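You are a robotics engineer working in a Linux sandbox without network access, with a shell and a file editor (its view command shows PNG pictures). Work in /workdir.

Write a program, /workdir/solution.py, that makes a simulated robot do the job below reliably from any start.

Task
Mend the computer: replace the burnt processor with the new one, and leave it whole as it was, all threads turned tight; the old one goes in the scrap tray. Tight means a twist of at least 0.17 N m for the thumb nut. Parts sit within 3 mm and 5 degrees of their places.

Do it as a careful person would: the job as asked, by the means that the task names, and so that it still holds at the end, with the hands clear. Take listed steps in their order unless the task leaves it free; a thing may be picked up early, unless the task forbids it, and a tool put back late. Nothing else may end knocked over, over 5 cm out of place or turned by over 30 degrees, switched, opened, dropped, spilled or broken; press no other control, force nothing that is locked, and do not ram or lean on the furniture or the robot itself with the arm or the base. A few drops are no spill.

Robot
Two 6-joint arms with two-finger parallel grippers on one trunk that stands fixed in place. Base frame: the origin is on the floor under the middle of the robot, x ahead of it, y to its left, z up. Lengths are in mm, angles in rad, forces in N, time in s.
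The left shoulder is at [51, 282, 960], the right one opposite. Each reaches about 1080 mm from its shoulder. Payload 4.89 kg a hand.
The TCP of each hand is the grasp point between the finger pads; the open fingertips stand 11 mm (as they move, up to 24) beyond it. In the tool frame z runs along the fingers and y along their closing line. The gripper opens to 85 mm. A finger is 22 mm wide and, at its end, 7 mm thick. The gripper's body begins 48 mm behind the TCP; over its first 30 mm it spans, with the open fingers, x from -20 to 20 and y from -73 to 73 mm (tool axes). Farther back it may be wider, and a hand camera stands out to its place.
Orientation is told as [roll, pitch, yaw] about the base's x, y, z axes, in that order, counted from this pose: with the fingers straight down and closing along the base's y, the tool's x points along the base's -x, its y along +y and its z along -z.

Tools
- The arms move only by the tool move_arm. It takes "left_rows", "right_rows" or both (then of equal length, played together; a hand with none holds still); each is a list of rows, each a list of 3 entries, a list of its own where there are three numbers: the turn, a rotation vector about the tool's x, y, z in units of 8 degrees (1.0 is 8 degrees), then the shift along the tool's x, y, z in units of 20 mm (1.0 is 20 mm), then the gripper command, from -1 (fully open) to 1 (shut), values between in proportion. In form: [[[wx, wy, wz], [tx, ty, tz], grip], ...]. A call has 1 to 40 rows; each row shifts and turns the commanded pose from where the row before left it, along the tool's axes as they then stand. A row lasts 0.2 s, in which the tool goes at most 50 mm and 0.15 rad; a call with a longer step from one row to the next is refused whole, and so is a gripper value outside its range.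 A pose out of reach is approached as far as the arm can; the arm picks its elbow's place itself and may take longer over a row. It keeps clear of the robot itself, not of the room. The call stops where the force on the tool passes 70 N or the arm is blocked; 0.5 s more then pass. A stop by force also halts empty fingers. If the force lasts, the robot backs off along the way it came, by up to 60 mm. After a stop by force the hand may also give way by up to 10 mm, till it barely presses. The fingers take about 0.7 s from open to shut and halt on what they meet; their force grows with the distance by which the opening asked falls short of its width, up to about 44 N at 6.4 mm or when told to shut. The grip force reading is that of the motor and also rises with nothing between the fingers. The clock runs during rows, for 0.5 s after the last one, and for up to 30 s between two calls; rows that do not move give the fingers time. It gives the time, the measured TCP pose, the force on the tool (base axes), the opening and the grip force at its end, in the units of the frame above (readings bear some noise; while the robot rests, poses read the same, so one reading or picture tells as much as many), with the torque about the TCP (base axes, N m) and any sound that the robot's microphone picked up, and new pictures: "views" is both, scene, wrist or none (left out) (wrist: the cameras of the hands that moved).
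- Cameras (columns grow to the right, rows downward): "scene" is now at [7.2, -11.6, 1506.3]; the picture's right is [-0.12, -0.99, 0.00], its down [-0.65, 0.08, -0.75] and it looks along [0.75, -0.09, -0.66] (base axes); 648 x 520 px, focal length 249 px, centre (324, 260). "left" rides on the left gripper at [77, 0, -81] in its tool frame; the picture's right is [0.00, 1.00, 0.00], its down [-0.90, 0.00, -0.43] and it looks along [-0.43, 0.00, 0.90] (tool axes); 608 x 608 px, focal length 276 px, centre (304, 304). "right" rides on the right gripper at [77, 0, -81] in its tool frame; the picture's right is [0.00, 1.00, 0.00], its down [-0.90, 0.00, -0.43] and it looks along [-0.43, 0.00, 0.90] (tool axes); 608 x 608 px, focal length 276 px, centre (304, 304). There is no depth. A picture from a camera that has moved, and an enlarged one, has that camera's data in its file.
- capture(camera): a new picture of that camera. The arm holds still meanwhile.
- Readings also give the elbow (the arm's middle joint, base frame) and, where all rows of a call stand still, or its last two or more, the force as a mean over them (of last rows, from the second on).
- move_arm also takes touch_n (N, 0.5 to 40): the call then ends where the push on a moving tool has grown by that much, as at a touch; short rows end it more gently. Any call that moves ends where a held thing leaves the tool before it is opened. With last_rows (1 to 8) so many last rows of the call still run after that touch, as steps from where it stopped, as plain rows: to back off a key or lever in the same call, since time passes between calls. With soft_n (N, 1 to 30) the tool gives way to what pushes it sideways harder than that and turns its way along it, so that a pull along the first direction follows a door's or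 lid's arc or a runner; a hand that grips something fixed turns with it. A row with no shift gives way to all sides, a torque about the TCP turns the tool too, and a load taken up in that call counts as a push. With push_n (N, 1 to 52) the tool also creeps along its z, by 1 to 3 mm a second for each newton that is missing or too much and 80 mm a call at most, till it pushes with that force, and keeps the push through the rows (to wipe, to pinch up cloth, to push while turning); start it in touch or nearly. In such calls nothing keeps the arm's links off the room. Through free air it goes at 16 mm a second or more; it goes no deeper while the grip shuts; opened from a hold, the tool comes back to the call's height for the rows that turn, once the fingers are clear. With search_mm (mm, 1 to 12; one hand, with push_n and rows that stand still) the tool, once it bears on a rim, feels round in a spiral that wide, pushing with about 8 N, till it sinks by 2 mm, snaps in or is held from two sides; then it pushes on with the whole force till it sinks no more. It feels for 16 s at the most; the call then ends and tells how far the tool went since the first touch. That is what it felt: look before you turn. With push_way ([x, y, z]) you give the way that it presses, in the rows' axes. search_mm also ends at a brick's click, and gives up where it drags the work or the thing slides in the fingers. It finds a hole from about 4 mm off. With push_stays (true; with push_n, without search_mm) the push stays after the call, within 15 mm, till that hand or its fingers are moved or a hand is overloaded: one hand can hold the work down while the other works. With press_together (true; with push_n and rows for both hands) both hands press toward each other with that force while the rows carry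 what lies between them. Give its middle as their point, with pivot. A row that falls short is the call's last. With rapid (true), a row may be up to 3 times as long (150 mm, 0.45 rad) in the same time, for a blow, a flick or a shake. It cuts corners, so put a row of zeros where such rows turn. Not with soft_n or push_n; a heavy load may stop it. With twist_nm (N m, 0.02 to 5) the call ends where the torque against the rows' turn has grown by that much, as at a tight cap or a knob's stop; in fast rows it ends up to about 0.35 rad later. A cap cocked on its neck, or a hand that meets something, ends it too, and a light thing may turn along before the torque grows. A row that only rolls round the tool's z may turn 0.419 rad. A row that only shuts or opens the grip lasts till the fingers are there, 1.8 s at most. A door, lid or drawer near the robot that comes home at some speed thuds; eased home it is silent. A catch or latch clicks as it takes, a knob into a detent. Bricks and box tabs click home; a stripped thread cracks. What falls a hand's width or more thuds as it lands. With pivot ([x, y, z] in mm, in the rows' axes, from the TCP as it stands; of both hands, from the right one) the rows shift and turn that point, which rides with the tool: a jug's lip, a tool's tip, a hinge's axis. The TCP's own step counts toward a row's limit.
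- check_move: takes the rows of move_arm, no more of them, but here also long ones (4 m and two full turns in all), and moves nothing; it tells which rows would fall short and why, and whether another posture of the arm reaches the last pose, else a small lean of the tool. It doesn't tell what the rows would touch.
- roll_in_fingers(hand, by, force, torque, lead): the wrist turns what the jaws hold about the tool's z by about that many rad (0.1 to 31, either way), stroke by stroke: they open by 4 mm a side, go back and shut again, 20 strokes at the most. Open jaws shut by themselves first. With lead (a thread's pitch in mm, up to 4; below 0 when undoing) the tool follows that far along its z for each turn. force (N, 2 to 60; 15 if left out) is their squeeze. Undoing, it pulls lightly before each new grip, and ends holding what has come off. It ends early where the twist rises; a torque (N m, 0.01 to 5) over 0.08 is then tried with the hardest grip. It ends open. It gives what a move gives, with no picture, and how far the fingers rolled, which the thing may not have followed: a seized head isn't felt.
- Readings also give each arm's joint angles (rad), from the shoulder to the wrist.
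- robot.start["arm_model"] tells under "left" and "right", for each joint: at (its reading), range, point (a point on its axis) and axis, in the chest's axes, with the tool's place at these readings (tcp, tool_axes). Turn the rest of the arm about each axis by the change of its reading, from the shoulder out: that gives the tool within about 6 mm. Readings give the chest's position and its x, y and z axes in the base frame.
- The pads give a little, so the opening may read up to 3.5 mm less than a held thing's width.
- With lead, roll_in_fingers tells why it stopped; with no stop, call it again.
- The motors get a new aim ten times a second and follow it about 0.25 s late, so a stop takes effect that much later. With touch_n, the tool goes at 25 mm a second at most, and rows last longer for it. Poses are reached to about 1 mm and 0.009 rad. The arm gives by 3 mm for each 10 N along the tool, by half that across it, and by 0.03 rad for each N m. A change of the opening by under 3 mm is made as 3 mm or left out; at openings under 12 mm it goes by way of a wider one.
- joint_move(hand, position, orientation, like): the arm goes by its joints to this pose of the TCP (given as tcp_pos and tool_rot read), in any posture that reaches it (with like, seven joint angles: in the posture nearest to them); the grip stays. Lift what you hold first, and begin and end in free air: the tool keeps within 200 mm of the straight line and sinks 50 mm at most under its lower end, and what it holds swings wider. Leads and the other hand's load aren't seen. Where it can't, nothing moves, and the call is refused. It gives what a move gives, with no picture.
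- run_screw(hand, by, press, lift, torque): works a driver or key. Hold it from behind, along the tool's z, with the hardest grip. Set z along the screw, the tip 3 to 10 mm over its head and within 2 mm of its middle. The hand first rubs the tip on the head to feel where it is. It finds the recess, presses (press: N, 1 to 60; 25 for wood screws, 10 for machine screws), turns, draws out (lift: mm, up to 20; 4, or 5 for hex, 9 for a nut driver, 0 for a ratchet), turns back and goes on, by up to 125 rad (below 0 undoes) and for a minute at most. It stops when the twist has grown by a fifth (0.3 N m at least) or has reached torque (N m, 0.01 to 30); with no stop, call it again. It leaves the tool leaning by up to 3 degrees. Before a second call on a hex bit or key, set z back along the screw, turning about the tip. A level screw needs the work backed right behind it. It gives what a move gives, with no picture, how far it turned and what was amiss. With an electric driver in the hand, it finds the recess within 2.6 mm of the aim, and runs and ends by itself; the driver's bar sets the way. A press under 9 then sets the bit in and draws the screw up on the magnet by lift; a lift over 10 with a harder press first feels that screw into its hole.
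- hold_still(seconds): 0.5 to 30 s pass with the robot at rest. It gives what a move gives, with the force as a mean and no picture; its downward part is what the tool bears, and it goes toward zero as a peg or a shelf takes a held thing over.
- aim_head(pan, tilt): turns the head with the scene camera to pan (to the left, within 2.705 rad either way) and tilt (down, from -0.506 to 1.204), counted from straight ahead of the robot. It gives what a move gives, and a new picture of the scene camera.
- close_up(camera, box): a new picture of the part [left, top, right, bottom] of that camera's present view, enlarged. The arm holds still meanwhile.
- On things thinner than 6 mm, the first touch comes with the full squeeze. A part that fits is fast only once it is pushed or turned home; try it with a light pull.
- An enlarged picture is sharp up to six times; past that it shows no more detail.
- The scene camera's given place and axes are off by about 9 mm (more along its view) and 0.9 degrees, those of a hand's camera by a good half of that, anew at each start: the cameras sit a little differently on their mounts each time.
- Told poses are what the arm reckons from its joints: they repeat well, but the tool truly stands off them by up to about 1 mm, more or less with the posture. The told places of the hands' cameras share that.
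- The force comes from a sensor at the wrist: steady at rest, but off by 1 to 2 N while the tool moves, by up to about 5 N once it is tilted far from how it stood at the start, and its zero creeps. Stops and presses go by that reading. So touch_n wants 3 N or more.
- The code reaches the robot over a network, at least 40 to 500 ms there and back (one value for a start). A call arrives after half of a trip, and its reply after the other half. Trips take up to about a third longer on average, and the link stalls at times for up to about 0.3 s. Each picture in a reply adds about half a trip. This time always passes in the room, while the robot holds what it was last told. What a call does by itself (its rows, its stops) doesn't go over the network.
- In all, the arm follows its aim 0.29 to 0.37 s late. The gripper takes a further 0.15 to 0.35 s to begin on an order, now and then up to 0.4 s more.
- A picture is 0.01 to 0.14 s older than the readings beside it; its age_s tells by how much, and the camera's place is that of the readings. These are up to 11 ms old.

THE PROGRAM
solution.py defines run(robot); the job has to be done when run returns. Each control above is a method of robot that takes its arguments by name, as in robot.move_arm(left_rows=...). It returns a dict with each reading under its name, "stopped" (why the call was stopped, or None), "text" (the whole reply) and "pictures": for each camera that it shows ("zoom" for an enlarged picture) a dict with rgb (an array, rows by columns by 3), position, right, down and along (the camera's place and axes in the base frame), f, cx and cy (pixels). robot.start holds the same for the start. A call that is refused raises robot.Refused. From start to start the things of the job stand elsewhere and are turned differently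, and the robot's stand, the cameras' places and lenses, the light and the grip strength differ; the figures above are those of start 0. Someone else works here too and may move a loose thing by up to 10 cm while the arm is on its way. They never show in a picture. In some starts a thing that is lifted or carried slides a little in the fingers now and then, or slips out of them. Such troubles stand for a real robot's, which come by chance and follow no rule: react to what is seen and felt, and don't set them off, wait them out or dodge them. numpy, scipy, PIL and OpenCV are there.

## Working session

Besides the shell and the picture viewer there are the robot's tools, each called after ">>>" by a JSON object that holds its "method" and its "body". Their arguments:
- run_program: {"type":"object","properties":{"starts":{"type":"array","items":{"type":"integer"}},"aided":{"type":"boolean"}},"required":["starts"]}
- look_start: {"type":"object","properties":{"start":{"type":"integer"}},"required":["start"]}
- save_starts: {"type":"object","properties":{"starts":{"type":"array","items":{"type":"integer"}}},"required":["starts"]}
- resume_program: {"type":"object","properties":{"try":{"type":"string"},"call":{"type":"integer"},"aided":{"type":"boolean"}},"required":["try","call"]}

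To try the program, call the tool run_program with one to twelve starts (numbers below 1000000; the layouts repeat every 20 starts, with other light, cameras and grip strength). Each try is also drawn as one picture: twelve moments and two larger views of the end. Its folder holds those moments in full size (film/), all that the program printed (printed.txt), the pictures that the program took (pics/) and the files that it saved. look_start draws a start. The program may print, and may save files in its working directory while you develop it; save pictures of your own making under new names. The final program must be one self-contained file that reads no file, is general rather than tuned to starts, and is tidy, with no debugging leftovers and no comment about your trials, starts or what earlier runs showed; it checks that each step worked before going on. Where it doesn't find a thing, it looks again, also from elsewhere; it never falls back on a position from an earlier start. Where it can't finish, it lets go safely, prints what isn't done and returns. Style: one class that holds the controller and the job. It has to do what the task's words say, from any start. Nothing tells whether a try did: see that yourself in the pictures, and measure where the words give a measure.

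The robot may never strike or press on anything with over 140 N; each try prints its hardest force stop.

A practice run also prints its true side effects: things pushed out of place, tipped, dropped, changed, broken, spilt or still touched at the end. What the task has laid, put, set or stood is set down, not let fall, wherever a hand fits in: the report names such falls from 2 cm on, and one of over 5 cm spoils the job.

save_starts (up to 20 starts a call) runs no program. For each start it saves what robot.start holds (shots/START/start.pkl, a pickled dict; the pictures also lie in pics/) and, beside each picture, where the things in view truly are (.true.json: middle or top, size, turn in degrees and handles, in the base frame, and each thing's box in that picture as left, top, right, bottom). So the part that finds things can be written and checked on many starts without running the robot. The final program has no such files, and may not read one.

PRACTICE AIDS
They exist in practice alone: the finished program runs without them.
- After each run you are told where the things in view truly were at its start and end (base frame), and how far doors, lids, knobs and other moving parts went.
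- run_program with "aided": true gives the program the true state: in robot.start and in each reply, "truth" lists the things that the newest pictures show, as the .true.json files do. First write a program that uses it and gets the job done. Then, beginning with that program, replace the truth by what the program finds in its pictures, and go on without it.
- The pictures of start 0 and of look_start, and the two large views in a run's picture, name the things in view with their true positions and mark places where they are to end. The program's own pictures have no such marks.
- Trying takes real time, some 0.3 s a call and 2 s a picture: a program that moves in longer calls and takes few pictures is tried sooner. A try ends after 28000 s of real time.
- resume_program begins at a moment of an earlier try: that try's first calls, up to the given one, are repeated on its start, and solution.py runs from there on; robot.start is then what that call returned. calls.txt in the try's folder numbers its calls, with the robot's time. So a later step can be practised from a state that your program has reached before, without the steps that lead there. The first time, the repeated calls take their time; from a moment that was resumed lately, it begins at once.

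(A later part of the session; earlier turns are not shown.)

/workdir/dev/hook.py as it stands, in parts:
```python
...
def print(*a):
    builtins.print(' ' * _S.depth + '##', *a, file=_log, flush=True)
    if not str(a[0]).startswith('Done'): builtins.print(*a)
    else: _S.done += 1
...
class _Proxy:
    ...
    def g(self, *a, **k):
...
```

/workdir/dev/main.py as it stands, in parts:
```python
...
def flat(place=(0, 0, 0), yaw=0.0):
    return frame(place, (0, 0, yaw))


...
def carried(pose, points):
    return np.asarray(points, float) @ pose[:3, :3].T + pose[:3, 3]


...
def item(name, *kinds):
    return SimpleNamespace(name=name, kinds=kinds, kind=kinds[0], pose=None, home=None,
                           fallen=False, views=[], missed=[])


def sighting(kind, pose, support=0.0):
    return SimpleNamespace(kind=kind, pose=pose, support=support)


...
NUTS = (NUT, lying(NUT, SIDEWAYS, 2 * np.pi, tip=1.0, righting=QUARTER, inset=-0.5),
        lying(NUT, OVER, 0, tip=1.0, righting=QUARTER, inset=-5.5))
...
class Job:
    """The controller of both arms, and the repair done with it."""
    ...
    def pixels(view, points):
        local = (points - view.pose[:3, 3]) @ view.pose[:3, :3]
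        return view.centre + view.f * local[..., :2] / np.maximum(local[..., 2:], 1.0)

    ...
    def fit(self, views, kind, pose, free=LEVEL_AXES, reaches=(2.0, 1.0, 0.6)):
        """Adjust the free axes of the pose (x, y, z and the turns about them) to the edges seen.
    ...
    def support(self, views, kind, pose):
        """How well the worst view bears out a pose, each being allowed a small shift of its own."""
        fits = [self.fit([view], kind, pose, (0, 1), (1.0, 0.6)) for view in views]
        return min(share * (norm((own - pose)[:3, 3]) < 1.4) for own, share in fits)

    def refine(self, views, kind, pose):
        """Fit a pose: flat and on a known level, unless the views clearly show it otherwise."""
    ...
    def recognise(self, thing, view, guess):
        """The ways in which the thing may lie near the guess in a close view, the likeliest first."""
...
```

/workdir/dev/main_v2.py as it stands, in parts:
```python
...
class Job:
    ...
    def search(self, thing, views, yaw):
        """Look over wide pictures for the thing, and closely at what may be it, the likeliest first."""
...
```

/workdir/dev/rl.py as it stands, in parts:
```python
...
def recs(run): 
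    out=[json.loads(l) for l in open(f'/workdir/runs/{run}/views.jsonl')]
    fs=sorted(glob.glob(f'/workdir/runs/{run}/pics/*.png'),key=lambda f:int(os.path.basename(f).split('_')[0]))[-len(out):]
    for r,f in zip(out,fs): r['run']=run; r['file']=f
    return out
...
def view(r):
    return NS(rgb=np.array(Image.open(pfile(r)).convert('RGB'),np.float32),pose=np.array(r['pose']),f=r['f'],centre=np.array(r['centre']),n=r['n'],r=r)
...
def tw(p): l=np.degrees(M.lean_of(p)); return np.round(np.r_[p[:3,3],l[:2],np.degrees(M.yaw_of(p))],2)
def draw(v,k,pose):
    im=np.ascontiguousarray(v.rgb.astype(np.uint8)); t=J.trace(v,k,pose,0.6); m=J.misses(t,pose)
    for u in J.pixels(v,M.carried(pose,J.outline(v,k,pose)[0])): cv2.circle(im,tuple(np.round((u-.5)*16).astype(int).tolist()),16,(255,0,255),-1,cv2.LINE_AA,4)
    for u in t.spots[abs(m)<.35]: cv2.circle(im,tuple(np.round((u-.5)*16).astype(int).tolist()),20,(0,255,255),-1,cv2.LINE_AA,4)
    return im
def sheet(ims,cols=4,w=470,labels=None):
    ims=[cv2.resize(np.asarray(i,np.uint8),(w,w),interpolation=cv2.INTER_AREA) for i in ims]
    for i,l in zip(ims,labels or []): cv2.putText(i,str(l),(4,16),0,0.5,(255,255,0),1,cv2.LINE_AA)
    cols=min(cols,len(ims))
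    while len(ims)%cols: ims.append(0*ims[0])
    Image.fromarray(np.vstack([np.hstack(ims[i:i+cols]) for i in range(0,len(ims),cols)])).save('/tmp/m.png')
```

View /tmp/m.png

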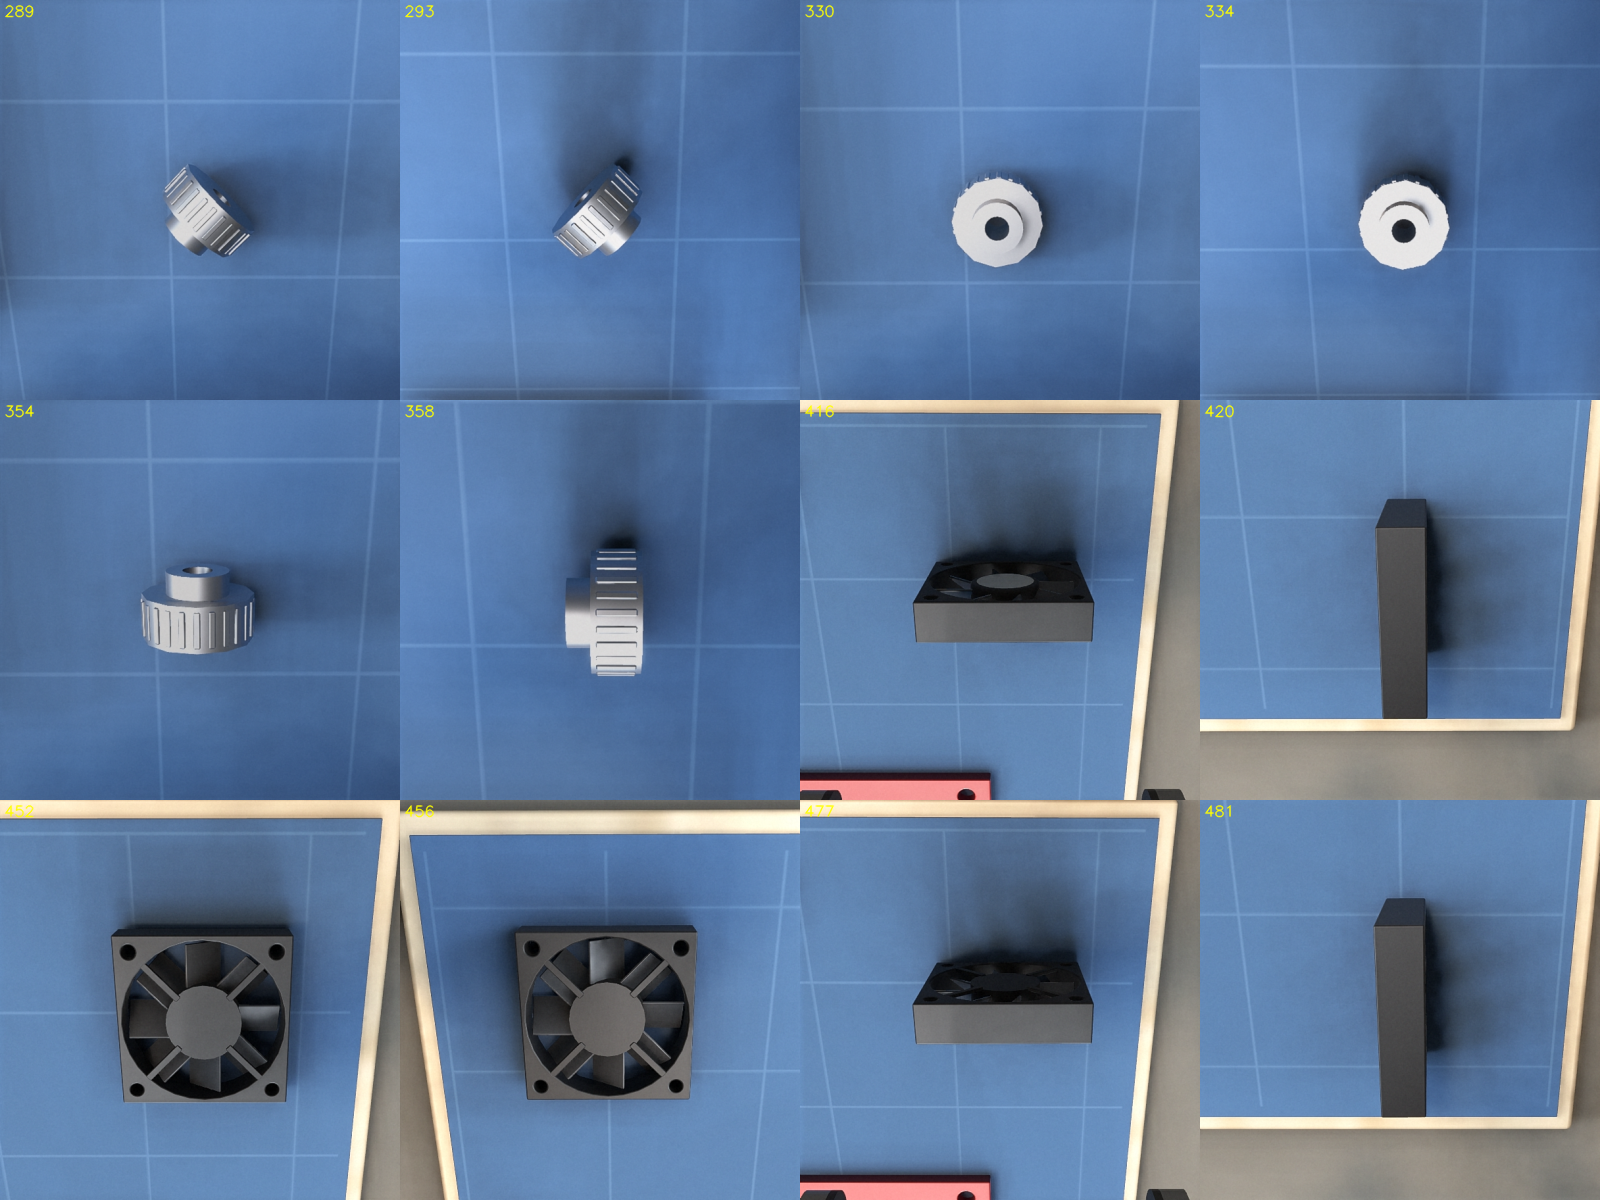

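```bash
cd /workdir; cat > dev/c1.py <<'EOF'
exec(open('/workdir/dev/rl.py').read())
def kn(k): return k.name + ('' if k.body[2, 2] > 0.5 else '_over' if k.body[2, 2] < -0.5 else '_side')
def fresh():
    j=M.Job.__new__(M.Job)
    j.board, j.tray = M.item('mainboard', M.BOARD), M.item('scrap tray', M.TRAY)
    j.new, j.burnt = M.item('new processor', *M.CHIPS), M.item('burnt processor', *M.CHIPS)
    j.nuts = [M.item('first nut', *M.NUTS), M.item('second nut', *M.NUTS)]
    j.stack = [M.item('cooler', M.COOLER), M.item('fan', *M.FANS), M.item('clamp bar', *M.BARS)] + j.nuts
    j.parts = [j.new, j.burnt] + j.stack
    j.things = [j.board, j.tray] + j.parts
    j.load=None
    return j
if __name__=='__main__':
  R={r['n']:r for r in recs('015_start0')}
  for name,ns in (('nut_side',(289,291,293,295)),('nut_over',(330,332,334,336)),('nut_side',(354,356,358,360)),('nut',(390,392,394,396)),
                ('fan_side',(416,418,420,422)),('fan_over',(452,454,456,458)),('fan_side',(477,479,481,483)),('fan',(513,515,517,519))):
    print('==',name)
    j=fresh(); th=j.nuts[0] if 'nut' in name else j.stack[1]
    last=None
    for n in ns:
        th.kind=th.kinds[0]; th.fallen=True
        v=view(R[n]); g=np.array(R[n]['guess']); g=M.flat((g[0,3]+5,g[1,3]-7,0),0.3)
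        t0=time.time(); found=j.recognise(th,v,M.sighting(th.kind,g))
        print(n,'%.1fs'%(time.time()-t0),[(kn(s.kind),tw(s.pose).tolist(),round(s.support,2)) for s in found])
        if last and found+last[1]:
            for s in found+last[1]:
                p,sup=j.refine([last[0],v],s.kind,s.pose); print('     pair',kn(s.kind),tw(p),round(sup,2))
        last=(v,found)
EOF
python3 dev/c1.py
```

```text
== nut_side
289 1.7s [('nut_side', [-7.48, -167.33, -4.49, 7.96, -4.28, 134.14], np.float64(0.84))]
291 5.6s []
     pair nut_side [  -3.85 -171.96    0.87  -11.88  -24.17  131.63] 0.59
293 6.1s [('nut_side', [15.06, -166.26, -65.11, 50.15, -19.9, -136.68], np.float64(0.78)), ('nut_side', [1.88, -176.08, -35.46, 0.0, 0.0, 49.72], np.float64(0.66))]
     pair nut_side [  18.74 -168.7   -92.93    0.      0.   -138.53] 0.01
     pair nut_side [   3.51 -176.11  -41.01    0.      0.     47.72] 0.25
295 4.5s []
     pair nut_side [  14.04 -166.52  -65.1     0.      0.   -139.55] 0.23
     pair nut_side [   2.75 -176.72  -35.93    0.      0.     48.92] 0.16
== nut_over
330 5.1s [('nut', [-7.37, -166.78, -7.77, 12.88, -9.49, 18.27], np.float64(0.77)), ('nut', [-9.41, -167.71, -5.53, 12.41, 0.24, 17.27], np.float64(0.72)), ('nut', [-9.41, -167.71, -5.54, 12.41, 0.24, 17.27], np.float64(0.72)), ('nut_side', [-11.35, -181.46, -0.97, -82.27, 14.4, 170.42], np.float64(0.72)), ('nut_over', [-9.25, -168.91, -2.15, 6.91, -0.71, 17.01], np.float64(0.7)), ('nut_over', [-9.13, -168.98, -2.1, 6.62, -1.52, 17.18], np.float64(0.69))]
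332 1.8s [('nut', [-9.99, -173.6, -5.99, -11.02, 0.85, 17.19], np.float64(0.8)), ('nut', [-9.99, -173.6, -5.99, -11.02, 0.85, 17.19], np.float64(0.8)), ('nut_over', [-9.77, -172.44, -1.94, -6.81, -0.49, 17.19], np.float64(0.71))]
     pair nut [  -9.9  -172.72   -8.49    0.      0.     17.19] 0.17
     pair nut [  -9.9  -172.72   -8.49    0.      0.     17.19] 0.17
     pair nut_over [  -9.66 -170.7     0.      0.      0.     17.19] 0.58
     pair nut [  -8.69 -169.3    -2.66    3.5    -3.79   18.07] 0.61
     pair nut [  -9.26 -168.73   -8.33    0.      0.     17.27] 0.24
     pair nut [  -9.26 -168.73   -8.34    0.      0.     17.27] 0.24
     pair nut_side [ -11.66 -181.01   -2.14    0.      0.    171.39] 0.19
     pair nut_over [  -9.66 -170.7     0.      0.      0.     17.01] 0.58
     pair nut_over [  -9.66 -170.7     0.      0.      0.     17.18] 0.58
334 5.6s [('nut', [-6.06, -169.39, -6.91, 6.1, -11.76, 16.14], np.float64(0.77)), ('nut_side', [-18.81, -167.75, -3.3, 23.4, 73.78, 67.39], np.float64(0.77)), ('nut_over', [-7.7, -170.77, -1.97, -0.43, -7.16, 17.19], np.float64(0.74)), ('nut', [-7.13, -170.75, -9.85, 0.0, 0.0, 17.19], np.float64(0.64)), ('nut', [-7.13, -170.75, -9.85, 0.0, 0.0, 17.19], np.float64(0.64)), ('nut_over', [-9.6, -170.66, 0.0, 0.0, 0.0, 17.39], np.float64(0.62))]
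     pair nut [  -7.47 -171.24   -4.26   -2.53   -9.77   15.9 ] 0.55
     pair nut_side [ -18.56 -168.58   -6.15    0.      0.     75.17] 0.13
     pair nut_over [  -9.7  -170.64    0.      0.      0.     17.19] 0.6
     pair nut [  -9.68 -170.63   -4.42    0.      0.     17.19] 0.64
     pair nut [  -9.68 -170.63   -4.42    0.      0.     17.19] 0.64
     pair nut_over [  -9.71 -170.64    0.      0.      0.     17.39] 0.6
     pair nut [  -9.72 -170.68   -4.38    0.      0.     17.19] 0.64
     pair nut [  -9.72 -170.68   -4.38    0.      0.     17.19] 0.64
     pair nut_over [  -9.7  -170.64    0.      0.      0.     17.19] 0.6
336 2.0s [('nut', [-9.91, -170.81, -4.81, 0.0, 0.0, 17.19], np.float64(0.78)), ('nut', [-9.91, -170.81, -4.8, 0.0, 0.0, 17.19], np.float64(0.78)), ('nut_over', [-9.95, -170.79, 0.0, 0.0, 0.0, 17.19], np.float64(0.78))]
     pair nut [  -9.31 -170.7    -5.57    0.      0.     17.19] 0.62
     pair nut [  -9.31 -170.7    -5.57    0.      0.     17.19] 0.62
     pair nut_over [  -9.78 -170.72    0.      0.      0.     17.19] 0.62
     pair nut [  -9.24 -170.69   -5.67    0.      0.     16.14] 0.64
     pair nut_side [ -20.78 -167.04    1.31   26.41   84.69   73.15] 0.63
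     pair nut_over [  -9.78 -170.72    0.      0.      0.     17.19] 0.62
     pair nut [  -9.31 -170.7    -5.57    0.      0.     17.19] 0.62
     pair nut [  -9.31 -170.7    -5.57    0.      0.     17.19] 0.62
     pair nut_over [  -9.78 -170.73    0.      0.      0.     17.39] 0.62
== nut_side
354 5.3s [('nut_side', [-5.5, -147.31, -22.68, 56.95, 6.94, 90.26], np.float64(0.69))]
356 1.6s [('nut_side', [-10.66, -170.32, 0.0, 0.0, 0.0, -0.01], np.float64(0.79))]
     pair nut_side [ -10.08 -170.51    0.      0.      0.      0.35] 0.69
     pair nut_side [  -5.46 -149.13  -20.91   50.06    5.96   89.07] 0.33
358 4.6s []
     pair nut_side [ -10.51 -170.38    0.      0.      0.      0.47] 0.78
360 4.8s []
== nut
390 1.8s [('nut', [-9.95, -171.1, 0.0, 0.0, 0.0, 17.19], np.float64(0.9)), ('nut', [-9.95, -171.1, 0.0, 0.0, 0.0, 17.19], np.float64(0.9)), ('nut_over', [-9.81, -168.73, 2.51, 11.41, -0.66, 17.21], np.float64(0.67))]
392 1.7s [('nut', [-10.37, -173.85, -1.74, -9.28, 0.28, 17.23], np.float64(0.98)), ('nut', [-10.37, -173.85, -1.74, -9.28, 0.29, 17.23], np.float64(0.98)), ('nut_over', [-10.37, -173.18, 2.73, -10.35, 0.52, 17.21], np.float64(0.69))]
     pair nut [ -10.11 -171.08    0.      0.      0.     17.23] 0.87
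     pair nut [ -10.11 -171.08    0.      0.      0.     17.23] 0.87
     pair nut_over [ -10.11 -171.08    4.56    0.      0.     17.21] 0.49
     pair nut [ -10.11 -171.08    0.      0.      0.     17.19] 0.87
     pair nut [ -10.11 -171.08    0.      0.      0.     17.19] 0.87
     pair nut_over [ -10.1  -171.05    4.53    0.      0.     17.21] 0.49
394 1.8s [('nut', [-9.86, -171.32, 0.0, 0.0, 0.0, 17.19], np.float64(0.92)), ('nut', [-9.86, -171.32, 0.0, 0.0, 0.0, 17.19], np.float64(0.92)), ('nut_over', [-7.83, -171.43, 3.29, -0.68, -10.75, 17.19], np.float64(0.69))]
     pair nut [ -10.04 -171.19    0.      0.      0.     17.19] 0.88
     pair nut [ -10.04 -171.19    0.      0.      0.     17.19] 0.88
     pair nut_over [ -10.1  -171.1     4.97    0.      0.     17.19] 0.5
     pair nut [ -10.04 -171.19    0.      0.      0.     17.23] 0.88
     pair nut [ -10.04 -171.19    0.      0.      0.     17.23] 0.88
     pair nut_over [ -10.12 -171.11    5.01    0.      0.     17.21] 0.5
396 1.8s [('nut', [-9.63, -171.09, 0.0, 0.0, 0.0, 17.19], np.float64(1.0)), ('nut', [-9.63, -171.09, 0.0, 0.0, 0.0, 17.19], np.float64(1.0))]
     pair nut [  -9.76 -171.21    0.      0.      0.     17.19] 0.92
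     pair nut [  -9.76 -171.21    0.      0.      0.     17.19] 0.92
     pair nut [  -9.76 -171.21    0.      0.      0.     17.19] 0.92
     pair nut [  -9.76 -171.21    0.      0.      0.     17.19] 0.92
     pair nut_over [ -10.04 -171.21    5.24    0.      0.     17.19] 0.52
== fan_side
416 10.4s [('fan_side', [-100.49, 219.48, 0.0, 0.0, 0.0, 90.2], np.float64(0.74)), ('fan_side', [-104.64, 217.73, 0.1, -2.17, 4.89, -90.46], np.float64(0.63))]
418 2.5s [('fan_side', [-100.51, 219.53, 0.0, 0.0, 0.0, -90.18], np.float64(1.0))]
     pair fan_side [-100.52  219.5     0.      0.      0.    -89.96] 0.72
     pair fan_side [-100.5  219.5    0.     0.     0.    90. ] 0.74
     pair fan_side [-103.59  219.59    0.24    0.15    3.56  -89.88] 0.58
420 2.1s [('fan_side', [-100.4, 219.67, 0.0, 0.0, 0.0, -89.66], np.float64(0.99))]
     pair fan_side [-100.51  219.6     0.      0.      0.    -89.92] 0.96
     pair fan_side [-100.51  219.6     0.      0.      0.    -89.92] 0.96
422 8.6s [('fan_over', [-109.66, 203.57, 72.38, -1.48, 33.22, 76.27], np.float64(0.81)), ('fan_side', [-100.44, 219.48, 0.0, 0.0, 0.0, -89.81], np.float64(0.75)), ('fan_side', [-115.24, 273.01, 22.4, -0.23, -8.15, 179.23], np.float64(0.68))]
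     pair fan_over [-110.21  203.36   73.66    0.      0.     75.69] 0.11
     pair fan_side [-100.44  219.53    0.      0.      0.    -89.76] 0.74
     pair fan_side [-92.07 275.72  -7.5    0.     0.   179.99] 0.09
     pair fan_side [-100.44  219.53    0.      0.      0.    -89.76] 0.74
== fan_over
452 3.3s [('fan_over', [-99.66, 220.05, 0.0, 0.0, 0.0, 0.07], np.float64(0.89)), ('fan_side', [-125.4, 252.46, 24.42, 4.44, 0.2, 0.05], np.float64(0.88))]
454 2.8s [('fan_over', [-99.4, 220.06, 0.0, 0.0, 0.0, 0.07], np.float64(0.99))]
     pair fan_over [-99.55 220.05   0.     0.     0.     0.08] 0.89
     pair fan_over [-99.55 220.05   0.     0.     0.     0.08] 0.89
     pair fan_side [-125.4   252.5    22.83    0.      0.      0.11] 0.02
456 2.5s [('fan_over', [-99.46, 220.26, 0.0, 0.0, 0.0, -0.08], np.float64(0.99)), ('fan_side', [-89.48, 263.53, 34.01, 2.91, -20.88, 0.58], np.float64(0.63))]
     pair fan_over [-99.43 220.16   0.     0.     0.    -0.  ] 0.99
     pair fan_side [-100.    262.3    30.58    0.      0.      0.04] 0.0
     pair fan_over [-99.43 220.16   0.     0.     0.    -0.  ] 0.99
458 4.1s [('fan_over', [-99.76, 220.1, 0.0, 0.0, 0.0, -0.05], np.float64(0.91)), ('fan_side', [-121.8, 268.91, 28.66, -7.12, -20.43, -177.43], np.float64(0.69))]
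     pair fan_over [-99.6  220.18   0.     0.     0.    -0.08] 0.91
     pair fan_side [-123.28  269.13   29.71   -8.01   -5.59 -179.16] 0.25
     pair fan_over [-99.6  220.18   0.     0.     0.    -0.08] 0.91
     pair fan_side [-92.55 263.61  39.85   0.     0.    -0.06] 0.07
== fan_side
477 9.9s [('fan_side', [-77.25, 221.61, -27.48, -3.03, -16.08, 89.92], np.float64(0.89)), ('fan_side', [-125.98, 250.84, 39.81, 5.1, 0.16, 0.08], np.float64(0.76))]
479 2.9s [('fan_side', [-101.09, 220.22, 0.0, 0.0, 0.0, -89.93], np.float64(1.0))]
     pair fan_side [-101.18  220.13    0.      0.      0.    -89.82] 0.75
     pair fan_side [-78.07 222.04 -28.83   0.     0.    90.48] 0.1
     pair fan_side [-126.07  250.16   44.59    0.      0.      0.26] 0.03
481 2.8s [('fan_side', [-101.22, 220.06, 0.0, 0.0, 0.0, 90.29], np.float64(0.87))]
     pair fan_side [-101.14  220.14    0.      0.      0.     90.2 ] 0.84
     pair fan_side [-101.14  220.14    0.      0.      0.    -89.8 ] 0.83
483 9.0s [('fan_over', [-94.44, 190.2, 53.11, -1.08, 37.29, 71.58], np.float64(0.9)), ('fan_side', [-103.86, 263.97, 39.41, 6.8, 0.09, 179.92], np.float64(0.74))]
     pair fan_over [-94.98 189.46  53.15   0.     0.    69.6 ] 0.04
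     pair fan_side [-101.03  263.66   36.39    0.      0.   -170.84] 0.07
     pair fan_side [-101.23  220.06    0.      0.      0.     90.32] 0.71
== fan
513 2.3s [('fan', [-101.15, 220.42, 0.0, 0.0, 0.0, 0.16], np.float64(0.94)), ('fan', [-101.15, 220.42, 0.0, 0.0, 0.0, 0.16], np.float64(0.94)), ('fan_over', [-101.13, 220.41, 0.0, 0.0, 0.0, 0.16], np.float64(0.93))]
515 2.2s [('fan', [-101.3, 220.26, 0.0, 0.0, 0.0, 0.16], np.float64(0.99)), ('fan', [-101.3, 220.26, 0.0, 0.0, 0.0, 0.16], np.float64(0.99)), ('fan_over', [-101.27, 220.26, 0.0, 0.0, 0.0, 0.15], np.float64(0.99))]
     pair fan [-101.21  220.34    0.      0.      0.      0.16] 0.94
     pair fan [-101.21  220.34    0.      0.      0.      0.16] 0.94
     pair fan_over [-101.19  220.33    0.      0.      0.      0.15] 0.93
     pair fan [-101.21  220.34    0.      0.      0.      0.16] 0.94
     pair fan [-101.21  220.34    0.      0.      0.      0.16] 0.94
     pair fan_over [-101.19  220.33    0.      0.      0.      0.15] 0.93
517 2.0s [('fan', [-101.06, 220.42, 0.0, 0.0, 0.0, 0.05], np.float64(1.0)), ('fan', [-101.06, 220.42, 0.0, 0.0, 0.0, 0.05], np.float64(1.0)), ('fan_over', [-101.04, 220.41, 0.0, 0.0, 0.0, 0.05], np.float64(1.0)), ('fan_side', [-89.98, 263.46, 32.17, 3.12, -21.03, -179.44], np.float64(0.63))]
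     pair fan [-101.15  220.35    0.      0.      0.      0.09] 1.0
     pair fan [-101.15  220.35    0.      0.      0.      0.09] 1.0
     pair fan_over [-101.12  220.34    0.      0.      0.      0.08] 0.99
     pair fan_side [-101.01  262.28   30.31    0.      0.   -179.97] 0.0
     pair fan [-101.15  220.35    0.      0.      0.      0.09] 1.0
     pair fan [-101.15  220.35    0.      0.      0.      0.09] 1.0
     pair fan_over [-101.12  220.34    0.      0.      0.      0.08] 0.99
519 2.4s [('fan', [-100.88, 220.49, 0.0, 0.0, 0.0, 0.13], np.float64(0.93)), ('fan', [-100.88, 220.49, 0.0, 0.0, 0.0, 0.13], np.float64(0.93)), ('fan_over', [-100.84, 220.48, 0.0, 0.0, 0.0, 0.14], np.float64(0.92)), ('fan_side', [-144.31, 244.93, 25.23, 0.0, 0.0, -89.96], np.float64(0.64))]
     pair fan [-100.99  220.45    0.      0.      0.      0.08] 0.93
     pair fan [-100.99  220.45    0.      0.      0.      0.08] 0.93
     pair fan_over [-100.96  220.44    0.      0.      0.      0.08] 0.92
     pair fan_side [-144.34  244.57   25.45    0.      0.    -89.94] 0.11
     pair fan [-100.99  220.45    0.      0.      0.      0.08] 0.93
     pair fan [-100.99  220.45    0.      0.      0.      0.08] 0.93
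     pair fan_over [-100.96  220.44    0.      0.      0.      0.08] 0.92
     pair fan_side [ -89.21  263.53   33.04    2.9   -21.98 -179.61] 0.18
```

```bash
cd /workdir; cat > /tmp/o1.py <<'EOF'
exec(open('/workdir/dev/c1.py').read().split("if __name__")[0])
R={r['n']:r for r in recs('015_start0')}
ims=[];L=[]
for K,p0,ns in ((M.NUTS[1],M.flat((-10,-171.5,0),np.radians(135)),(289,291,293,295)),(M.NUTS[1],M.flat((-10.5,-170.4,0),0),(354,356,358,360)),(M.NUTS[2],M.flat((-9.7,-170.7,0),0),(330,332,334,336))):
    vs=[view(R[n]) for n in ns]
    p,s=J.fit(vs,K,p0,M.LEVEL_AXES); print(tw(p),s,[round(J.support([v],K,p),2) for v in vs])
    for v in vs:
        im=draw(v,K,p); c=J.pixels(v,M.carried(p,(0,0,10))).astype(int); h=int(20*v.f/175)
        big=cv2.getRectSubPix(im,(2*h,2*h),tuple(map(float,c))); ims.append(big); L.append(v.n)
sheet(ims,4,400,L)
EOF
python3 /tmp/o1.py
```

```text
[  -9.93 -171.34    0.      0.      0.    135.61] 0.5540540540540541 [np.float64(0.81), np.float64(0.73), np.float64(0.86), np.float64(0.81)]
[ -10.17 -170.44    0.      0.      0.      0.06] 0.627906976744186 [np.float64(0.69), np.float64(0.78), np.float64(0.84), np.float64(0.69)]
[  -9.74 -170.7     0.      0.      0.      0.  ] 0.6095238095238096 [np.float64(0.58), np.float64(0.59), np.float64(0.63), np.float64(0.77)]
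```

View /tmp/m.png

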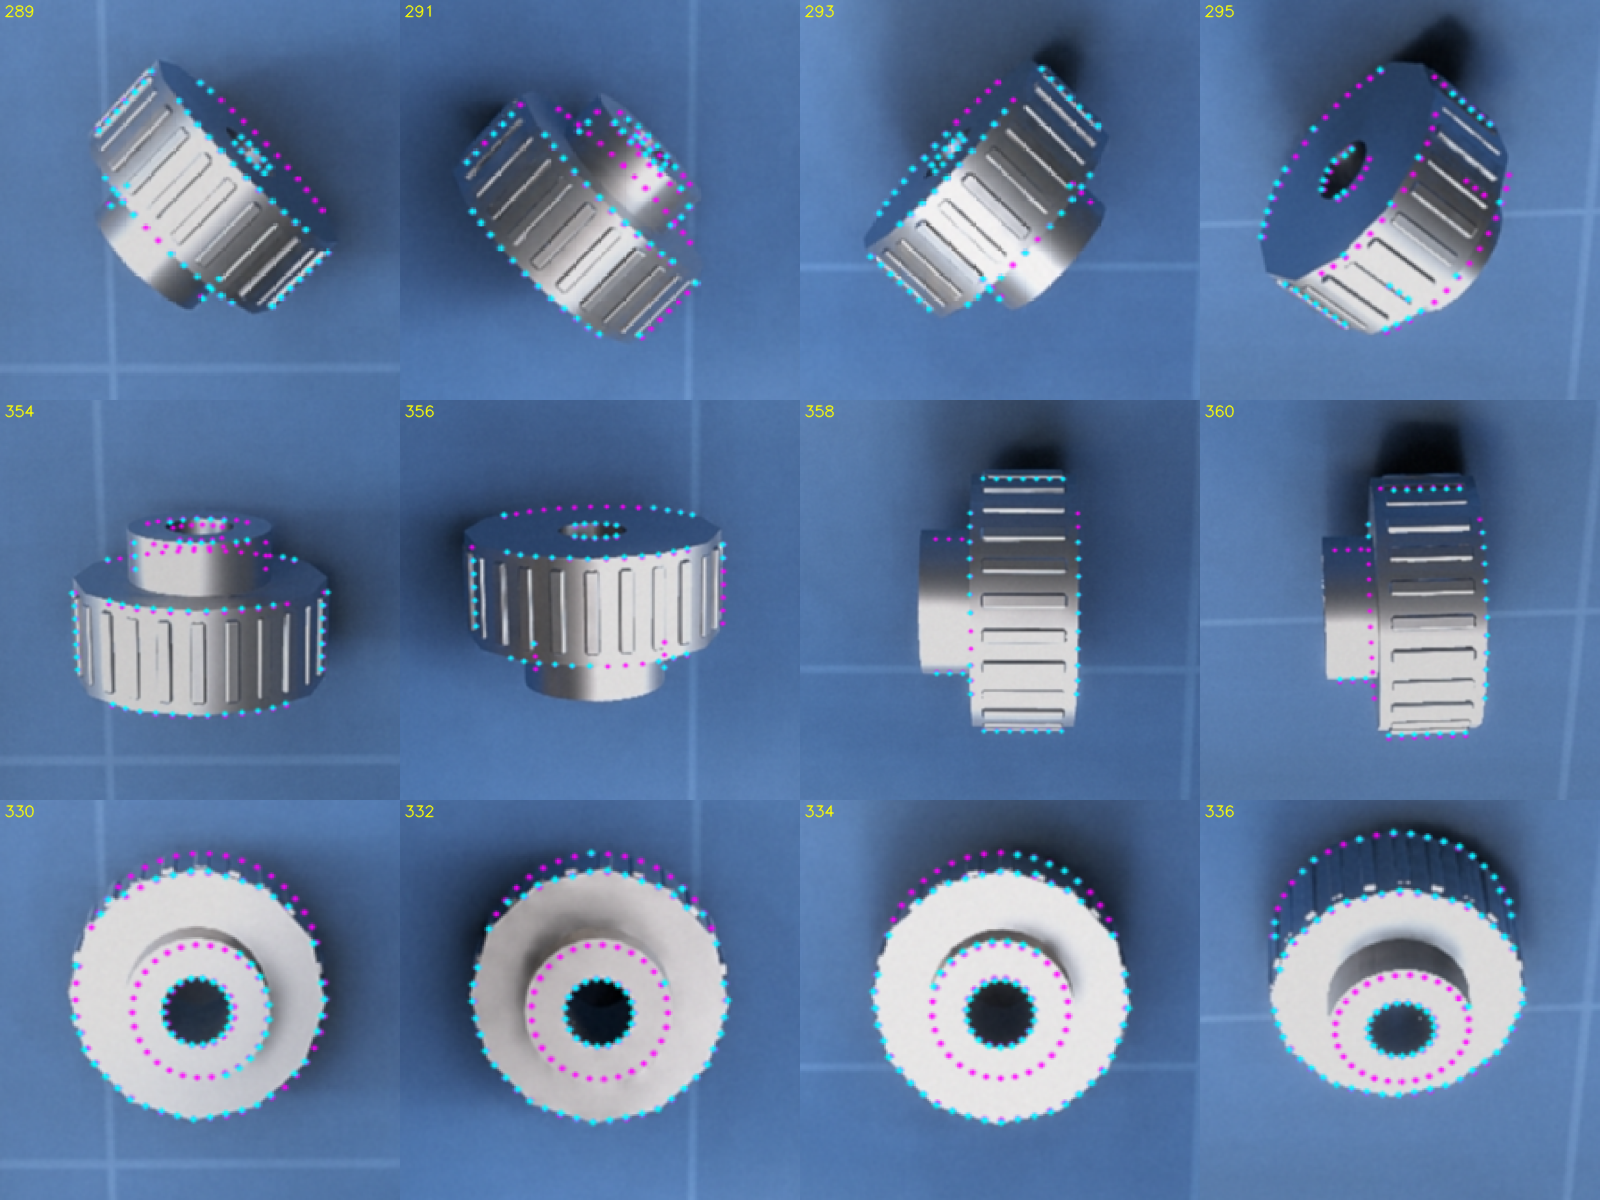

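```bash
cd /workdir; cat /tmp/lib_ed.py; grep -h "< refine" runs/014_start*/log.txt | grep -E "\(v[0-9]+,v[0-9]+" | sed -E 's/.*\],([0-9.]+)\) \((.*)\)([a-z]+).*/\3 \1/' | python3 -c "
import sys,collections,numpy as np
d=collections.defaultdict(list)
for l in sys.stdin:
    a=l.split()
    try: d[a[0]].append(float(a[1]))
    except: pass
for k,v in d.items(): print(k,len(v),np.round(np.sort(v)[:14],2),np.percentile(v,[10,50]))
"
```

```text
p='/workdir/dev/main.py'
s=open(p).read()
def rep(a,b,cnt=1):
    global s
    assert s.count(a)==cnt,(s.count(a),a)
    s=s.replace(a,b)
def between(a,b,new):
    global s
    assert s.count(a)==1,(s.count(a),a)
    i=s.index(a); j=s.index(b,i+1)
    s=s[:i]+new+s[j:]
def save(): open(p,'w').write(s)Traceback (most recent call last):
  File "<string>", line 8, in <module>
    for k,v in d.items(): print(k,len(v),np.round(np.sort(v)[:14],2),np.percentile(v,[10,50]))
                                                                     ~~~~~~~~~~~~~^^^^^^^^^^^
    return _quantile_unchecked(
        a, q, axis, out, overwrite_input, method, keepdims, weights)
    return _ureduce(a,
                    func=_quantile_ureduce_func,
    ...<5 lines>...
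                    overwrite_input=overwrite_input,
                    method=method)
    r = func(a, **kwargs)
    result = _quantile(arr,
                       quantiles=q,
    ...<2 lines>...
                       out=out,
                       weights=wgt)
    slices_having_nans = np.isnan(arr[-1, ...])
                                  ~~~^^^^^^^^^
IndexError: index -1 is out of bounds for axis 0 with size 0
```

```bash
cd /workdir; grep -h "< refine" runs/014_start1/log.txt | head -5;  grep -h "< refine" runs/014_start*/log.txt | python3 -c "
import sys,collections,re,numpy as np
d=collections.defaultdict(list)
for l in sys.stdin:
    m=re.search(r'\],([0-9.]+)\) \(([^)]*)\) ?([a-z]+)',l)
    if m: d[m[3],m[2].count('v')].append(float(m[1]))
for k,v in sorted(d.items()): print(k,len(v),np.round(np.sort(v)[:14],2),np.percentile(v,[10,50]))
"; sed -n '/^STUD = /,/^BOARD = /p' dev/main_v2.py
```

```text
   < refine ([-59.7 0.5 0.0 y-0.0 l0.0,0.0],0.87) (v53)
   < refine ([-60.3 0.1 0.0 y0.1 l0.0,0.0],0.86) (v56)
    < refine ([-59.9 0.3 0.0 y0.0 l0.0,0.0],0.86) (v53,v56)
   < refine ([45.2 48.6 -9.2 y-0.1 l0.0,0.0],0.45) (v58)
   < refine ([45.2 48.6 -9.2 y-0.1 l0.0,0.0],0.45) (v58)
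STUD = 42.0
STUD_TOP = 85.0
NUT = shape('nut', (12.3, 12.3, 14.7), 0, ring(12.3, 14.7, 10) + ring(3.3, 14.7),
            level=74.7, tip=5.3, entry=10.5)
BAR = shape('bar', (8, 52, 6), np.pi,
            oblong(7.95, 51.85, 6, 5) + ring(3.7, 6, at=(0, STUD)) + ring(3.7, 6, at=(0, -STUD)),
            level=68.7, tip=0.3, entry=16.5)
FAN = shape('fan', (25, 25, 12), np.pi / 2,
            oblong(24.95, 24.95, 12, 12) + ring(23.65, 12) + ring(9, 11.6)
            + sum((ring(2.1, 12, at=at) for at in product((-20.5, 20.5), repeat=2)), []),
            level=55.8, tip=6.3, entry=6.0)
COOLER = shape('cooler', (28, 50, 38.2), np.pi,
               sum((ring(7.5, 38.2, at=(0, s * STUD)) + ring(3.55, 38.2, at=(0, s * STUD))
                    + edge((s, 0), 27.45, (-19, 19), 31.2) + edge((0, s), 26.9, (-19, 19), 31.2)
                    for s in (-1, 1)), []),
               level=30.3, tip=11.0, entry=55.0)
CHIP = shape('chip', (20, 20, 6), np.pi / 2, oblong(20, 20, 1.9, 1.7) + oblong(16.4, 16.4, 6),
             level=24.2, tip=-2.7, entry=7.0)
TRAY = shape('tray', (42.5, 50, 22), np.pi,
             oblong(42.5, 50, 22, corner=13) + oblong(39.5, 47, 22, corner=10))
SOCKET = shape('socket', (25, 48, 28.2), np.pi,
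               sum((edge((0, s), 25, (-24, 24), 28.2) + edge((s, 0), 25, (13, 24), 28.2)
                    + edge((s, 0), 25, (-24, -13), 28.2) + ring(5.9, 30.1, at=(0, s * STUD))
                    for s in (-1, 1)), []))
BOARD = shape('board', (120, 105, 16), 2 * np.pi,
```

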